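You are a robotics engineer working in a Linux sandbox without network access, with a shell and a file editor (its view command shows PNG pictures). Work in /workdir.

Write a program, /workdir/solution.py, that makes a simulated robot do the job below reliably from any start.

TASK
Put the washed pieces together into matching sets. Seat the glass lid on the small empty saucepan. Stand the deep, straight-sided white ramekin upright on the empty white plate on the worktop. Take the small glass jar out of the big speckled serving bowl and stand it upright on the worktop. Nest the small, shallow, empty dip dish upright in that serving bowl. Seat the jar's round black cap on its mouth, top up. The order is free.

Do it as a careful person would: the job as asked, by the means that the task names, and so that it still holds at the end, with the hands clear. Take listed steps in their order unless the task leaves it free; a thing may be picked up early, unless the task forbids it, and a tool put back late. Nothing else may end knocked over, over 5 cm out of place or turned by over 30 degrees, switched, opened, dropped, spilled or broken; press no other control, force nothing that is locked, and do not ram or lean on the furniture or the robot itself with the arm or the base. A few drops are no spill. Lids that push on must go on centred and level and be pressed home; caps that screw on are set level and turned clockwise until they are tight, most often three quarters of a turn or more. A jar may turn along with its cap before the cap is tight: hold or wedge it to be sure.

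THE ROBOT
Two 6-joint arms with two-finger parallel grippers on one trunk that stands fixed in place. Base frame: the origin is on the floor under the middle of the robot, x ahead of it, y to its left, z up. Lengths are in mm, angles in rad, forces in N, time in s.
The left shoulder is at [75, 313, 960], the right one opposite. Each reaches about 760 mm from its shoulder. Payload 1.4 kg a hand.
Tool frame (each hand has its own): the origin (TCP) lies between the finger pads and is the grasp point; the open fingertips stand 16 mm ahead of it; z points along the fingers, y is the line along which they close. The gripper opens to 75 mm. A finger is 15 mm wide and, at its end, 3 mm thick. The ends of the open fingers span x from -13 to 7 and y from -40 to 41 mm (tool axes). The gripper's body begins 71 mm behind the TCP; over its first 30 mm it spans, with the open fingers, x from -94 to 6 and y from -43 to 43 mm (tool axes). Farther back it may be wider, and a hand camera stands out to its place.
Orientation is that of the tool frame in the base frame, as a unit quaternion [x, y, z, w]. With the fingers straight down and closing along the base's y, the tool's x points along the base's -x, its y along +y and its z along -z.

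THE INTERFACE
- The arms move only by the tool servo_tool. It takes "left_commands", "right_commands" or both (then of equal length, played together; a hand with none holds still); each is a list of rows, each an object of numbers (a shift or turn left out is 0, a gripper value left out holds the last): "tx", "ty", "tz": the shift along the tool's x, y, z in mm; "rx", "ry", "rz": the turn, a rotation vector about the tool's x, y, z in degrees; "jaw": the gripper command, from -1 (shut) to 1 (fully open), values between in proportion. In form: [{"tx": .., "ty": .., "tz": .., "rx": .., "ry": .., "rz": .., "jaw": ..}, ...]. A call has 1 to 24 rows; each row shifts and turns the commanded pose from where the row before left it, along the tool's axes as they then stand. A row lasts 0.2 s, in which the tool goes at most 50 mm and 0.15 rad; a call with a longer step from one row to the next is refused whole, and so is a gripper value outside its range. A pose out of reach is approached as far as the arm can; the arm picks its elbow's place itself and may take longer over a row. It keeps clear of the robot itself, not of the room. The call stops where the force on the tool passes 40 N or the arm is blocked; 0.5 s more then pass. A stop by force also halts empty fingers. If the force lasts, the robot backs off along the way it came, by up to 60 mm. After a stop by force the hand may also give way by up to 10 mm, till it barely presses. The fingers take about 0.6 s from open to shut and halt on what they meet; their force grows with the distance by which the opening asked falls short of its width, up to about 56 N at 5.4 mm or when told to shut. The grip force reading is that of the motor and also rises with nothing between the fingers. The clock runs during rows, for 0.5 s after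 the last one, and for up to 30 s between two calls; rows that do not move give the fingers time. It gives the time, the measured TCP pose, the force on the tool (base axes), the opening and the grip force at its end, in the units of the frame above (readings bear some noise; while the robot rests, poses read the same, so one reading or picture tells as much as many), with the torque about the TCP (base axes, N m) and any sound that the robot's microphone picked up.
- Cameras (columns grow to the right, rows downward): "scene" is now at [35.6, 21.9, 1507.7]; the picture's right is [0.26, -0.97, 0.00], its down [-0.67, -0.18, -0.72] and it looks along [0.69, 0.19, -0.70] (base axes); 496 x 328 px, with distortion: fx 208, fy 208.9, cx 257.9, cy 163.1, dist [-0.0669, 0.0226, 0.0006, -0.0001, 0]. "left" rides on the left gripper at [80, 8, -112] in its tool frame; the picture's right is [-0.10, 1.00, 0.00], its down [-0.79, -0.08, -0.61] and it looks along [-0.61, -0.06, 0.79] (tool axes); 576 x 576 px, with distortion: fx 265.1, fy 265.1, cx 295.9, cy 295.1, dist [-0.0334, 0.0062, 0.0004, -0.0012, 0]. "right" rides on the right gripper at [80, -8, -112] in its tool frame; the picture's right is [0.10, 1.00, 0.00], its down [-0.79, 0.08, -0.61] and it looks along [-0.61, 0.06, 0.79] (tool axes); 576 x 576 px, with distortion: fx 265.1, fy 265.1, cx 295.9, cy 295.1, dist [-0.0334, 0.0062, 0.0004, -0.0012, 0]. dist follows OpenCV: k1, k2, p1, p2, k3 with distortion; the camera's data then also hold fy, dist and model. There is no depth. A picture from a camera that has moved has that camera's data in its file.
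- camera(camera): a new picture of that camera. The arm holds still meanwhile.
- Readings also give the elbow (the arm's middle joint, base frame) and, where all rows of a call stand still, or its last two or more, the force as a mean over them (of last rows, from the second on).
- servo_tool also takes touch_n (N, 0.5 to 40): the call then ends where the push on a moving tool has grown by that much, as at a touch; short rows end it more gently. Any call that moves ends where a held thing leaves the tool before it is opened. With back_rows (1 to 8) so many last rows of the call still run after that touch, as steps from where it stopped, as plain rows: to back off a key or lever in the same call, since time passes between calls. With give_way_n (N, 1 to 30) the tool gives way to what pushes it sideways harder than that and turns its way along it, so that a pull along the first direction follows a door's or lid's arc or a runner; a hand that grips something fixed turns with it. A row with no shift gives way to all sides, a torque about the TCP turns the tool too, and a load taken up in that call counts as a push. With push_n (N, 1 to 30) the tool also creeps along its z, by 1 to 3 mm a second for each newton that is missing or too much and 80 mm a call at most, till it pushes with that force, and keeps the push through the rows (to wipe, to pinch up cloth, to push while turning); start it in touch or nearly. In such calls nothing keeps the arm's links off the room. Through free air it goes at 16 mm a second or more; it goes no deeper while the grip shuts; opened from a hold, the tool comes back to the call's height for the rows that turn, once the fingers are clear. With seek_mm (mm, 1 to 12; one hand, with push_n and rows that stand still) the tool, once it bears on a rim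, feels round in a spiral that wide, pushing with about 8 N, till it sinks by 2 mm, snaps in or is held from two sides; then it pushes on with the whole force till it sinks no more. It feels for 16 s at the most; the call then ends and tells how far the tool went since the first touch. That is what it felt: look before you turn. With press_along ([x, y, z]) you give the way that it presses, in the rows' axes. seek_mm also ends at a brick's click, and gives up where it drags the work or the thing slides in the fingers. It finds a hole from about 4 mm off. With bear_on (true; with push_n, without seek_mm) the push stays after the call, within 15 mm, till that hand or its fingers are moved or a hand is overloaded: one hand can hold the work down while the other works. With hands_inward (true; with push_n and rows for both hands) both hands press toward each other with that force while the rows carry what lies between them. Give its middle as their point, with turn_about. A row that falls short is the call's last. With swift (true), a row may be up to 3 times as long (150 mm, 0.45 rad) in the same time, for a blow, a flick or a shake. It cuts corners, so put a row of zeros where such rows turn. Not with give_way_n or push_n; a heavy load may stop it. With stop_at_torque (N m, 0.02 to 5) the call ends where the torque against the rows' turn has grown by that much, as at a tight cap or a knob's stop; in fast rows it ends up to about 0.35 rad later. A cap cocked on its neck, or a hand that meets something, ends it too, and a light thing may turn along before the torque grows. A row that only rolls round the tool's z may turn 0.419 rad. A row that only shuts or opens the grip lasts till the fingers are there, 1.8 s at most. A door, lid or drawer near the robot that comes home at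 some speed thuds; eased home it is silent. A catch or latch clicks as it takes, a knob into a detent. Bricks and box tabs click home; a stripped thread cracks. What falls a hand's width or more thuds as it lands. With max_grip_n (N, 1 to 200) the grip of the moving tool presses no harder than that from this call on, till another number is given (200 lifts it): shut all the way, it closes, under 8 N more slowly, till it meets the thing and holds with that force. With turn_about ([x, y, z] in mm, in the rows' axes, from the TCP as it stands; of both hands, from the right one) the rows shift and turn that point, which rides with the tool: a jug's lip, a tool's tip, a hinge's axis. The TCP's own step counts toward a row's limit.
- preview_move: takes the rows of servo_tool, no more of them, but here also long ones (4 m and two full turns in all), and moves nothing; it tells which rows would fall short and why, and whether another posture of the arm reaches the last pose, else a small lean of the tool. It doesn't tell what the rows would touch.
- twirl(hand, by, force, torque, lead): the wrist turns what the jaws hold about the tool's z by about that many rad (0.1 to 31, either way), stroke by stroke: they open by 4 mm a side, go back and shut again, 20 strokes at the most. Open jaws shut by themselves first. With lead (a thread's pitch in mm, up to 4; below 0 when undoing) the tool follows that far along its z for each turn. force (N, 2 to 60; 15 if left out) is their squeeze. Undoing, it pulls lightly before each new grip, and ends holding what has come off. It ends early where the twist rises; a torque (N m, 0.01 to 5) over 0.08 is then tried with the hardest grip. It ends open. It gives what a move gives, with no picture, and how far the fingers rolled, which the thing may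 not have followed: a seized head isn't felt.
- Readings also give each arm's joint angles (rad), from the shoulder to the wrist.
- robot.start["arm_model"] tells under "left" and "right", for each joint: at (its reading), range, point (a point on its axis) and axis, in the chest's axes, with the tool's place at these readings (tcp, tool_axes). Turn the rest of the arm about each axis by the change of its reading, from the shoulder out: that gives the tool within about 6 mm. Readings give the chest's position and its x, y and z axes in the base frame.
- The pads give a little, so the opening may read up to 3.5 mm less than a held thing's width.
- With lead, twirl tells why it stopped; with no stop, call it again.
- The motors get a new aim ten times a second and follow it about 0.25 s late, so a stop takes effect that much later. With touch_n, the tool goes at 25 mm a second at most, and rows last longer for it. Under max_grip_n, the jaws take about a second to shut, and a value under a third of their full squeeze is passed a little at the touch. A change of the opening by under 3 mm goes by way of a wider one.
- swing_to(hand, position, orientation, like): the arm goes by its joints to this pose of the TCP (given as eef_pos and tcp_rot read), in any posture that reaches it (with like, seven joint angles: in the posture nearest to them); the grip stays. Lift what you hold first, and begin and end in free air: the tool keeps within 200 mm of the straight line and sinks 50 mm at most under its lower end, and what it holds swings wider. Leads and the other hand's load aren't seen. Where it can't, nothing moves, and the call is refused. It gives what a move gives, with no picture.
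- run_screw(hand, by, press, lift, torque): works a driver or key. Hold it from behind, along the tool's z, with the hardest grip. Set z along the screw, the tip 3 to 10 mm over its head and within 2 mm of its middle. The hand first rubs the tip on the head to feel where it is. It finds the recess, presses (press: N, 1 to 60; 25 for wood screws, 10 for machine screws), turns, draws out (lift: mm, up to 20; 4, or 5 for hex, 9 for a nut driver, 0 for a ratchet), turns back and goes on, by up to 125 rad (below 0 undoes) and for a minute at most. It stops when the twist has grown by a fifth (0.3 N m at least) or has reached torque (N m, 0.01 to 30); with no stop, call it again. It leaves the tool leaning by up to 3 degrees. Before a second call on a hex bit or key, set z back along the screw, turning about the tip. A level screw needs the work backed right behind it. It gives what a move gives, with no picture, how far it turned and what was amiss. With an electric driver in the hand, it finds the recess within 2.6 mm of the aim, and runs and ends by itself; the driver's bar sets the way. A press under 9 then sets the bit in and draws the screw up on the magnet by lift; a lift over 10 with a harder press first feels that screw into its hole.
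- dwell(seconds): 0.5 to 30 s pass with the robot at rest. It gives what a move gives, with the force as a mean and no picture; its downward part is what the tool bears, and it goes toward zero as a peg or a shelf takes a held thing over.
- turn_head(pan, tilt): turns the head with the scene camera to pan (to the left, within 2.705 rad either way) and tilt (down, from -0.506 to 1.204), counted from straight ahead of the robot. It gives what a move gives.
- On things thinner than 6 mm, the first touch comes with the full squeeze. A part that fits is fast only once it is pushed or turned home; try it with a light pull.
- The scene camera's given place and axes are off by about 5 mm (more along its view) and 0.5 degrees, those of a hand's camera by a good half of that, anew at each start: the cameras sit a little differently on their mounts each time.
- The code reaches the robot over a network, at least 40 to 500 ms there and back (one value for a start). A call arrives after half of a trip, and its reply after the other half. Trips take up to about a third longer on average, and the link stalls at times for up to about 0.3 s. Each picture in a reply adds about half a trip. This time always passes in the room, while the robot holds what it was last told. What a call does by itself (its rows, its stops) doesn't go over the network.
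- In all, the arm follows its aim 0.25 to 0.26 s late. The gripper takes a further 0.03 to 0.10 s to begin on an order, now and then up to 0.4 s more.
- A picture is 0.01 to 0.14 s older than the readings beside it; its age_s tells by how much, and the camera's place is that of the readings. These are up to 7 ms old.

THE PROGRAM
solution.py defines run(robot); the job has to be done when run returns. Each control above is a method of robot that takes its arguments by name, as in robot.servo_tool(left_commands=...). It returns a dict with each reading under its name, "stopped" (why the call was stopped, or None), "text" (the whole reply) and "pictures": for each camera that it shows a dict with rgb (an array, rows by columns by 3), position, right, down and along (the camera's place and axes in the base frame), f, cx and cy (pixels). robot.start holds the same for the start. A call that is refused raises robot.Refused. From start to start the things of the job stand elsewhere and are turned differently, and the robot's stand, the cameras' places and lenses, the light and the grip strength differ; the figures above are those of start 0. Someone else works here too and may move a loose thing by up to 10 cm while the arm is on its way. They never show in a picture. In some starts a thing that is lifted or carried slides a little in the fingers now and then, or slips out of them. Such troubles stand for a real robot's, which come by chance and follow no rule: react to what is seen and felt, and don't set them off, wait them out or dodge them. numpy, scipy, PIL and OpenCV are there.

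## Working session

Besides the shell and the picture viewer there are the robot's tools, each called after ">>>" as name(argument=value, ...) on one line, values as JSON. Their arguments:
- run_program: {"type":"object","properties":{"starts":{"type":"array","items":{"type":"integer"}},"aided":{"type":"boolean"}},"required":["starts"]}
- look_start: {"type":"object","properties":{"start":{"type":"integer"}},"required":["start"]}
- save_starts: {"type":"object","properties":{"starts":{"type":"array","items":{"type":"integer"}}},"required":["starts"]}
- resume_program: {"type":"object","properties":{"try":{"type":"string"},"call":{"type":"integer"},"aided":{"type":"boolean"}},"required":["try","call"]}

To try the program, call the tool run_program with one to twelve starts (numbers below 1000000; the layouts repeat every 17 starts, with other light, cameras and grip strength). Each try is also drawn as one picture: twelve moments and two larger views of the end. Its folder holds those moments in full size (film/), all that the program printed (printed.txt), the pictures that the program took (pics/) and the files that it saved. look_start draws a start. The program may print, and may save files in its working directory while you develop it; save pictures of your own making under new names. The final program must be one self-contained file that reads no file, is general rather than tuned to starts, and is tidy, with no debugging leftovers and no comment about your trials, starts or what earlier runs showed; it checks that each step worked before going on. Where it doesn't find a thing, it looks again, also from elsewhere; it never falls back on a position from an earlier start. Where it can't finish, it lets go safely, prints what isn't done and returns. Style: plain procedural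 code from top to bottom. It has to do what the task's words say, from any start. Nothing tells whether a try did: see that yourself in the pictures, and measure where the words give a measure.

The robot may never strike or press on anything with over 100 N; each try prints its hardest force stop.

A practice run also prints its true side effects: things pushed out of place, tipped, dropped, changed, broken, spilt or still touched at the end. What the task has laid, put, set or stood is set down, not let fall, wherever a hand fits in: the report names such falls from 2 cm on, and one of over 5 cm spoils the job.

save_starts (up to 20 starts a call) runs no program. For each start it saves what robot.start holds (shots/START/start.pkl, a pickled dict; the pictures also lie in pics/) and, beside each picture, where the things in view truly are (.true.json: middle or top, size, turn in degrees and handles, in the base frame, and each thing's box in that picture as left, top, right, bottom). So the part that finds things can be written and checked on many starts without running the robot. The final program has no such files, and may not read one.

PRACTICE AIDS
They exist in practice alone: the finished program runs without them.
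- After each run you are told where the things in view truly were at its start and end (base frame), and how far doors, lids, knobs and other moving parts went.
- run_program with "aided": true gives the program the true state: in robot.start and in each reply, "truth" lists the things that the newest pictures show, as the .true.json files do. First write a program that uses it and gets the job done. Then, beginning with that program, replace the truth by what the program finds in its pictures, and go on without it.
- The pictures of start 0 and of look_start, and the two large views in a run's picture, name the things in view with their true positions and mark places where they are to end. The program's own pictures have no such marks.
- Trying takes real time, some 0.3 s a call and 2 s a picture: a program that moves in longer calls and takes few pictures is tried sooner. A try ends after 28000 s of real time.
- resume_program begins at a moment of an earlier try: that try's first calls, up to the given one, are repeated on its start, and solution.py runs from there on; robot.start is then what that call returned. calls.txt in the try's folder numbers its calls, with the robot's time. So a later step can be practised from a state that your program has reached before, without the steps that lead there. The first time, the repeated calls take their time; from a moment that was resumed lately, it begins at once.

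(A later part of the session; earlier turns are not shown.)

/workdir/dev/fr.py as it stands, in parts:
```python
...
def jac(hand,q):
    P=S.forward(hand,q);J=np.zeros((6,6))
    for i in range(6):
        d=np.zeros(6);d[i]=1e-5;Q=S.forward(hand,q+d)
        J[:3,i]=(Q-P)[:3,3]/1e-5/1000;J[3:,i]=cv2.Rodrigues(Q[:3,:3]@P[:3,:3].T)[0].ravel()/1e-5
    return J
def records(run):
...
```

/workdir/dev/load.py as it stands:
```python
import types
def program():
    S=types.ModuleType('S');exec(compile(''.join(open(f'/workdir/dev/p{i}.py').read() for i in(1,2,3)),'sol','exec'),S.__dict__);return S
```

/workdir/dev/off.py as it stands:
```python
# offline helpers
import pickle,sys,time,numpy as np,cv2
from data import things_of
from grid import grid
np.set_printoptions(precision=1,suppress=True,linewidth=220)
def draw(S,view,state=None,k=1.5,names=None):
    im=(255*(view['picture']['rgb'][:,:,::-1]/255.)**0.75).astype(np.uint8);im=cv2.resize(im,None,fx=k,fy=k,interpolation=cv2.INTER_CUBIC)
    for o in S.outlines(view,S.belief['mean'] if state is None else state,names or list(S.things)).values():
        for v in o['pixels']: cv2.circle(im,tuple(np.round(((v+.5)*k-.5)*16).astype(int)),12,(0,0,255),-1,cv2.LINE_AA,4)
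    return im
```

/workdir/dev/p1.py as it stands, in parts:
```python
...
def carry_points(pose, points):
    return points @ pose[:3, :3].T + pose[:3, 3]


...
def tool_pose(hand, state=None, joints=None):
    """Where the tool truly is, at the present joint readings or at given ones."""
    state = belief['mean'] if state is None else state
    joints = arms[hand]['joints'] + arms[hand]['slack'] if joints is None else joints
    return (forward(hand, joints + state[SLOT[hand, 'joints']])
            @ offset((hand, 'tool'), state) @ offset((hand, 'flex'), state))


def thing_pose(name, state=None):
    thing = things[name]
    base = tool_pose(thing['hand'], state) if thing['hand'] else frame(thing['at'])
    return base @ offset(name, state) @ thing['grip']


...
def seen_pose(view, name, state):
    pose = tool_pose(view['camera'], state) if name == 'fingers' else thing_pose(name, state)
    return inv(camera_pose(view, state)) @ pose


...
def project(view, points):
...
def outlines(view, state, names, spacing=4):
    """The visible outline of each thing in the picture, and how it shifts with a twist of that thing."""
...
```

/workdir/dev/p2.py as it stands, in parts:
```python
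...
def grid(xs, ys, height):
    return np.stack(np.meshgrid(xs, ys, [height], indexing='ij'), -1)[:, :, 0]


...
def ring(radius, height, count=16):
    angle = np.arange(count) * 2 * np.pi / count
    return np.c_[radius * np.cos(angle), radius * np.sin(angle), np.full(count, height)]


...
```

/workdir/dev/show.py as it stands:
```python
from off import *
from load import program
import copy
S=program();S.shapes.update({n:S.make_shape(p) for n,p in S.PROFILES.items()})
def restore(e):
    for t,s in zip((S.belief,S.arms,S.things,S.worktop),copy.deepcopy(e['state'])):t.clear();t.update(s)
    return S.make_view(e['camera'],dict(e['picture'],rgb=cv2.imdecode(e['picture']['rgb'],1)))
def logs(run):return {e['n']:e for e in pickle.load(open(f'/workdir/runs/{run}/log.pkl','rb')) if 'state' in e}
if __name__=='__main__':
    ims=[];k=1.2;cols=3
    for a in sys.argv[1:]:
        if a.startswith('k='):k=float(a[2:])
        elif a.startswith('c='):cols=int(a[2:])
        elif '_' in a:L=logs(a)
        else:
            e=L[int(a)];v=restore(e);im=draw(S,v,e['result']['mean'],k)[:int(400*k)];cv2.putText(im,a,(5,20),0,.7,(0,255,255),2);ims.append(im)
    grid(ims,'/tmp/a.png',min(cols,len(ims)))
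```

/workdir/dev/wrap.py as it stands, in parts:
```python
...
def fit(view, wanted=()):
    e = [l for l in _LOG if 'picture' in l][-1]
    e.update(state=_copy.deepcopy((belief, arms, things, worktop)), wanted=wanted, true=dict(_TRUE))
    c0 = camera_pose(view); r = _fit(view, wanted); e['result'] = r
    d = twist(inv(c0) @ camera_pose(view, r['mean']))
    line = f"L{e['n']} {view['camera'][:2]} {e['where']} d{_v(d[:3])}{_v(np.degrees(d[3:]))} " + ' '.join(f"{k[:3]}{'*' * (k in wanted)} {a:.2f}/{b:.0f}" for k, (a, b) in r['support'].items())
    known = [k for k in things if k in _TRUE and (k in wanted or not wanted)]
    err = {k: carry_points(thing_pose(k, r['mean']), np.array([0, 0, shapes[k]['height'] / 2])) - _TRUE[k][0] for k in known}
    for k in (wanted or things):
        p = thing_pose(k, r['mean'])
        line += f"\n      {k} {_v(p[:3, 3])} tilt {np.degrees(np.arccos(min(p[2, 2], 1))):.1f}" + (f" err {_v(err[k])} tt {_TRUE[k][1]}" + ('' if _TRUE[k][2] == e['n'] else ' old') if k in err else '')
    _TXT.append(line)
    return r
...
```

View /tmp/a.png

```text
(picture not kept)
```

```bash
cd /workdir/dev; export OMP_NUM_THREADS=1; cat > zoom.py <<'EOF'
from show import *
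ims=[];cols=3;W=620
for a in sys.argv[1:]:
    if a.startswith('c='):cols=int(a[2:])
    elif a.startswith('w='):W=int(a[2:])
    elif '_' in a:L=logs(a)
    elif a.isalpha():name=a
    else:
        e=L[int(a)];v=restore(e);st=e['result']['mean'];sh=S.shapes[name]
        pts=np.vstack([S.ring(sh['radius'],z) for z in(0,sh['height'])]);px=S.project(v,S.carry_points(S.seen_pose(v,name,st),pts))
        c=(px.min(0)+px.max(0))/2;h=(px.max(0)-px.min(0)).max()/2+14;k=W/(2*h)
        M=np.array([[k,0,-k*(c[0]-h)],[0,k,-k*(c[1]-h*.8)]])
        im=cv2.warpAffine((255*(v['picture']['rgb'][:,:,::-1]/255.)**.75).astype(np.uint8),M,(W,int(W*.8)),flags=cv2.INTER_CUBIC)
        for o in S.outlines(v,st,list(S.things)).values():
            for p in o['pixels']:cv2.circle(im,tuple(np.round((M@np.r_[p,1])*16).astype(int)),18,(0,0,255),-1,cv2.LINE_AA,4)
        cv2.putText(im,a,(5,20),0,.7,(0,255,255),2);ims.append(im)
grid(ims,'/tmp/a.png',min(cols,len(ims)))
EOF
python zoom.py dish 009_start1 82 85 87 009_start3 81 84 86; grep -h -A8 '"dip dish"' ../shots/1/pics/*scene.true.json ../shots/3/pics/*scene.true.json | tr -d ' \n' | cut -c1-400
```

```text
{"time_s":0.0,"things":[{"name":"smallsaucepanlid","centre":[470.0,200.0,929.0],"size":[180.0,180.0,58.0],"yaw":-90.0,"tilt":0,"foot_top_z":[900.0,958.0],"handles":[[470.0,200.0,952.0]],"box":[193,161,248,206]},{"name":"smallsaucepan","centre":[676.0,282.0,949.0],"size":[344.0,178.0,97.0],"yaw":91.0,"tilt":0,"foot_top_z":[900.0,997.0],"handles":[[675.0,391.0,985.0]],"box":[166,108,258,156]},{"name
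```

View /tmp/a.png

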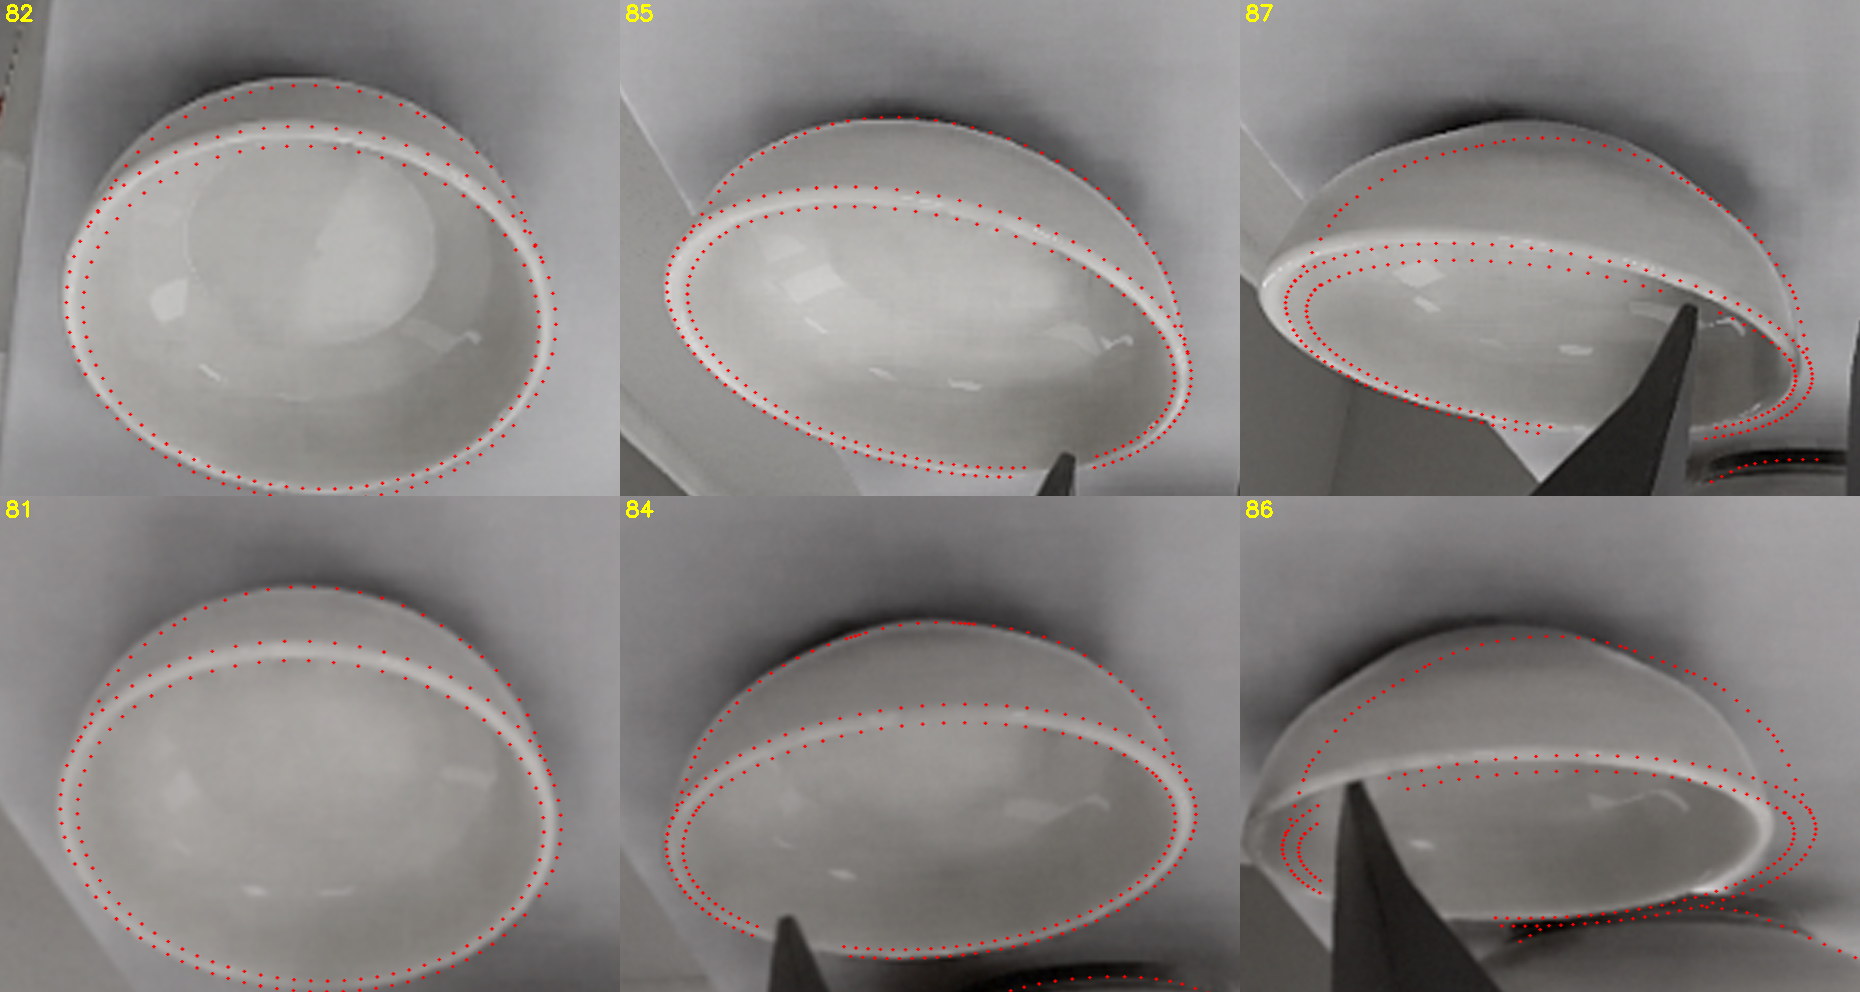

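```bash
cd /workdir/dev; export OMP_NUM_THREADS=1; sed -i "s/e\['result'\] = r$/e['result'] = _copy.deepcopy(r)/" wrap.py; grep -c deepcopy\(r\) wrap.py
cat > t7.py <<'EOF'
from show import *
for run,ns,name in(('009_start1',(90,92,94,96),'dish'),('009_start1',(44,46,48,50),'ramekin'),('009_start15',None,'ramekin'),('009_start3',None,'ramekin'),('009_start1',None,'jar'),('009_start3',None,'jar')):
    L=logs(run)
    for n,e in L.items():
        if name in e['state'][2] and e['state'][2][name]['hand']:
            restore(e);h=S.things[name]['hand'];g=np.linalg.inv(S.tool_pose(h))@S.thing_pose(name)
            tcp=np.linalg.inv(g)[:3,3]
            print(run,n,name,'axis in tool: lean %.1f tilt %.1f'%(np.degrees(np.arcsin(g[1,2])),np.degrees(np.arctan2(-g[0,2],-g[2,2]))),'tcp r,z %.1f %.1f'%(np.hypot(*tcp[:2]),tcp[2]))
EOF
python t7.py
cat > fr2.py <<'EOF'
from fr import *
for run in sys.argv[1:]:
    R=records(run);print(run)
    for h in S.SIDE:
        rows=[]
        for r in R:
            if r['hand']!=h or r['op']<74.5 and not 26<r['op']<30 :continue
            last=r['path'][-1]-r['path'][max(len(r['path'])-5,0)]
            s=np.where((abs(r['dq'])>.012)&(np.sign(last)==np.sign(r['dq']))&(abs(last)>.003),np.sign(last),0)
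            J=jac(h,r['q']);rows.append(np.r_[s,1000*(r['aim']-r['q']),J[2,1:4]])
        rows=np.array(rows);out=h[0]
        for j in range(6):
            p,m=(rows[rows[:,j]==k,6+j] for k in(1,-1))
            out+=f' | +{p.mean():.0f}~{p.std():.0f}({len(p)}) {m.mean():.0f}~{m.std():.0f}({len(m)})' if len(p) and len(m) else ' | none'
        print(out)
EOF
python fr2.py 009_start1 009_start15 009_start3 2>/dev/null
```

```text
1
009_start1 90 dish axis in tool: lean -0.7 tilt 37.2 tcp r,z 38.6 40.6
009_start1 92 dish axis in tool: lean -10.0 tilt 35.5 tcp r,z 40.9 36.1
009_start1 94 dish axis in tool: lean -11.5 tilt 36.8 tcp r,z 40.9 34.3
009_start1 96 dish axis in tool: lean -12.4 tilt 36.6 tcp r,z 41.0 33.6
009_start1 44 ramekin axis in tool: lean 0.3 tilt 50.3 tcp r,z 41.7 39.0
009_start1 46 ramekin axis in tool: lean -3.2 tilt 47.8 tcp r,z 40.5 37.7
009_start1 48 ramekin axis in tool: lean -3.2 tilt 48.1 tcp r,z 40.3 37.6
009_start1 50 ramekin axis in tool: lean -3.2 tilt 48.1 tcp r,z 40.3 37.7
009_start15 38 ramekin axis in tool: lean -0.2 tilt 45.2 tcp r,z 41.5 38.0
009_start15 40 ramekin axis in tool: lean 0.0 tilt 45.6 tcp r,z 40.9 38.0
009_start15 42 ramekin axis in tool: lean 0.2 tilt 45.1 tcp r,z 40.8 37.7
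009_start15 44 ramekin axis in tool: lean -0.1 tilt 44.8 tcp r,z 40.7 37.7
009_start3 40 ramekin axis in tool: lean -1.1 tilt 39.6 tcp r,z 41.5 37.9
009_start3 42 ramekin axis in tool: lean -3.4 tilt 39.3 tcp r,z 40.4 36.7
009_start3 44 ramekin axis in tool: lean -3.4 tilt 39.0 tcp r,z 40.1 36.4
009_start3 46 ramekin axis in tool: lean -3.4 tilt 39.1 tcp r,z 40.0 36.6
009_start1 68 jar axis in tool: lean -0.1 tilt 40.4 tcp r,z 1.1 49.2
009_start1 70 jar axis in tool: lean -0.8 tilt 37.5 tcp r,z 0.5 49.2
009_start1 72 jar axis in tool: lean -0.3 tilt 38.6 tcp r,z 0.6 48.9
009_start1 74 jar axis in tool: lean -0.1 tilt 38.8 tcp r,z 0.8 48.8
009_start3 67 jar axis in tool: lean -0.0 tilt 40.0 tcp r,z 1.3 49.2
009_start3 69 jar axis in tool: lean -0.8 tilt 38.9 tcp r,z 0.2 50.2
009_start3 71 jar axis in tool: lean -0.8 tilt 38.9 tcp r,z 0.1 50.4
009_start3 73 jar axis in tool: lean -0.4 tilt 38.8 tcp r,z 0.2 50.4
009_start1
l | +8~5(3) -6~2(3) | +6~3(3) -11~3(4) | +8~4(6) -3~8(3) | +3~3(3) -9~5(4) | +14~0(1) -5~2(3) | +7~2(3) -9~0(1)
r | +3~3(4) -4~4(4) | +22~5(3) -7~7(7) | +-2~11(10) -20~12(5) | +7~5(4) 0~9(10) | +2~3(3) -4~1(4) | +4~4(4) -8~4(2)
009_start15
l | +1~2(4) -7~0(1) | +14~8(4) -13~5(6) | +9~5(8) -24~10(2) | +7~11(5) -11~2(5) | +8~1(2) 0~0(1) | +-9~0(1) -4~4(3)
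r | +3~1(6) -3~3(7) | +6~8(11) -13~4(6) | +8~6(11) 1~20(7) | +9~7(4) -12~11(14) | +3~0(2) -4~0(1) | +2~0(1) -6~3(3)
009_start3
l | +3~1(3) -2~1(3) | +8~1(2) -9~3(5) | +3~6(6) -18~3(2) | +9~5(3) -9~4(4) | +3~3(3) -3~0(1) | +5~0(1) -2~0(1)
r | +8~2(3) -4~3(4) | +4~5(7) -8~5(5) | +6~7(9) 3~14(7) | +3~7(4) -9~5(10) | +7~0(2) -4~5(3) | +4~3(5) -4~3(4)
```

```bash
cd /workdir/dev; export OMP_NUM_THREADS=1; sed -i "s/st=e\['result'\]\['mean'\]/st=S.fit(v,e['wanted'])['mean']/" zoom.py; python zoom.py jar 009_start15 88 104 110 009_start1 72 78 009_start3 77
```

```text
(no output)
```

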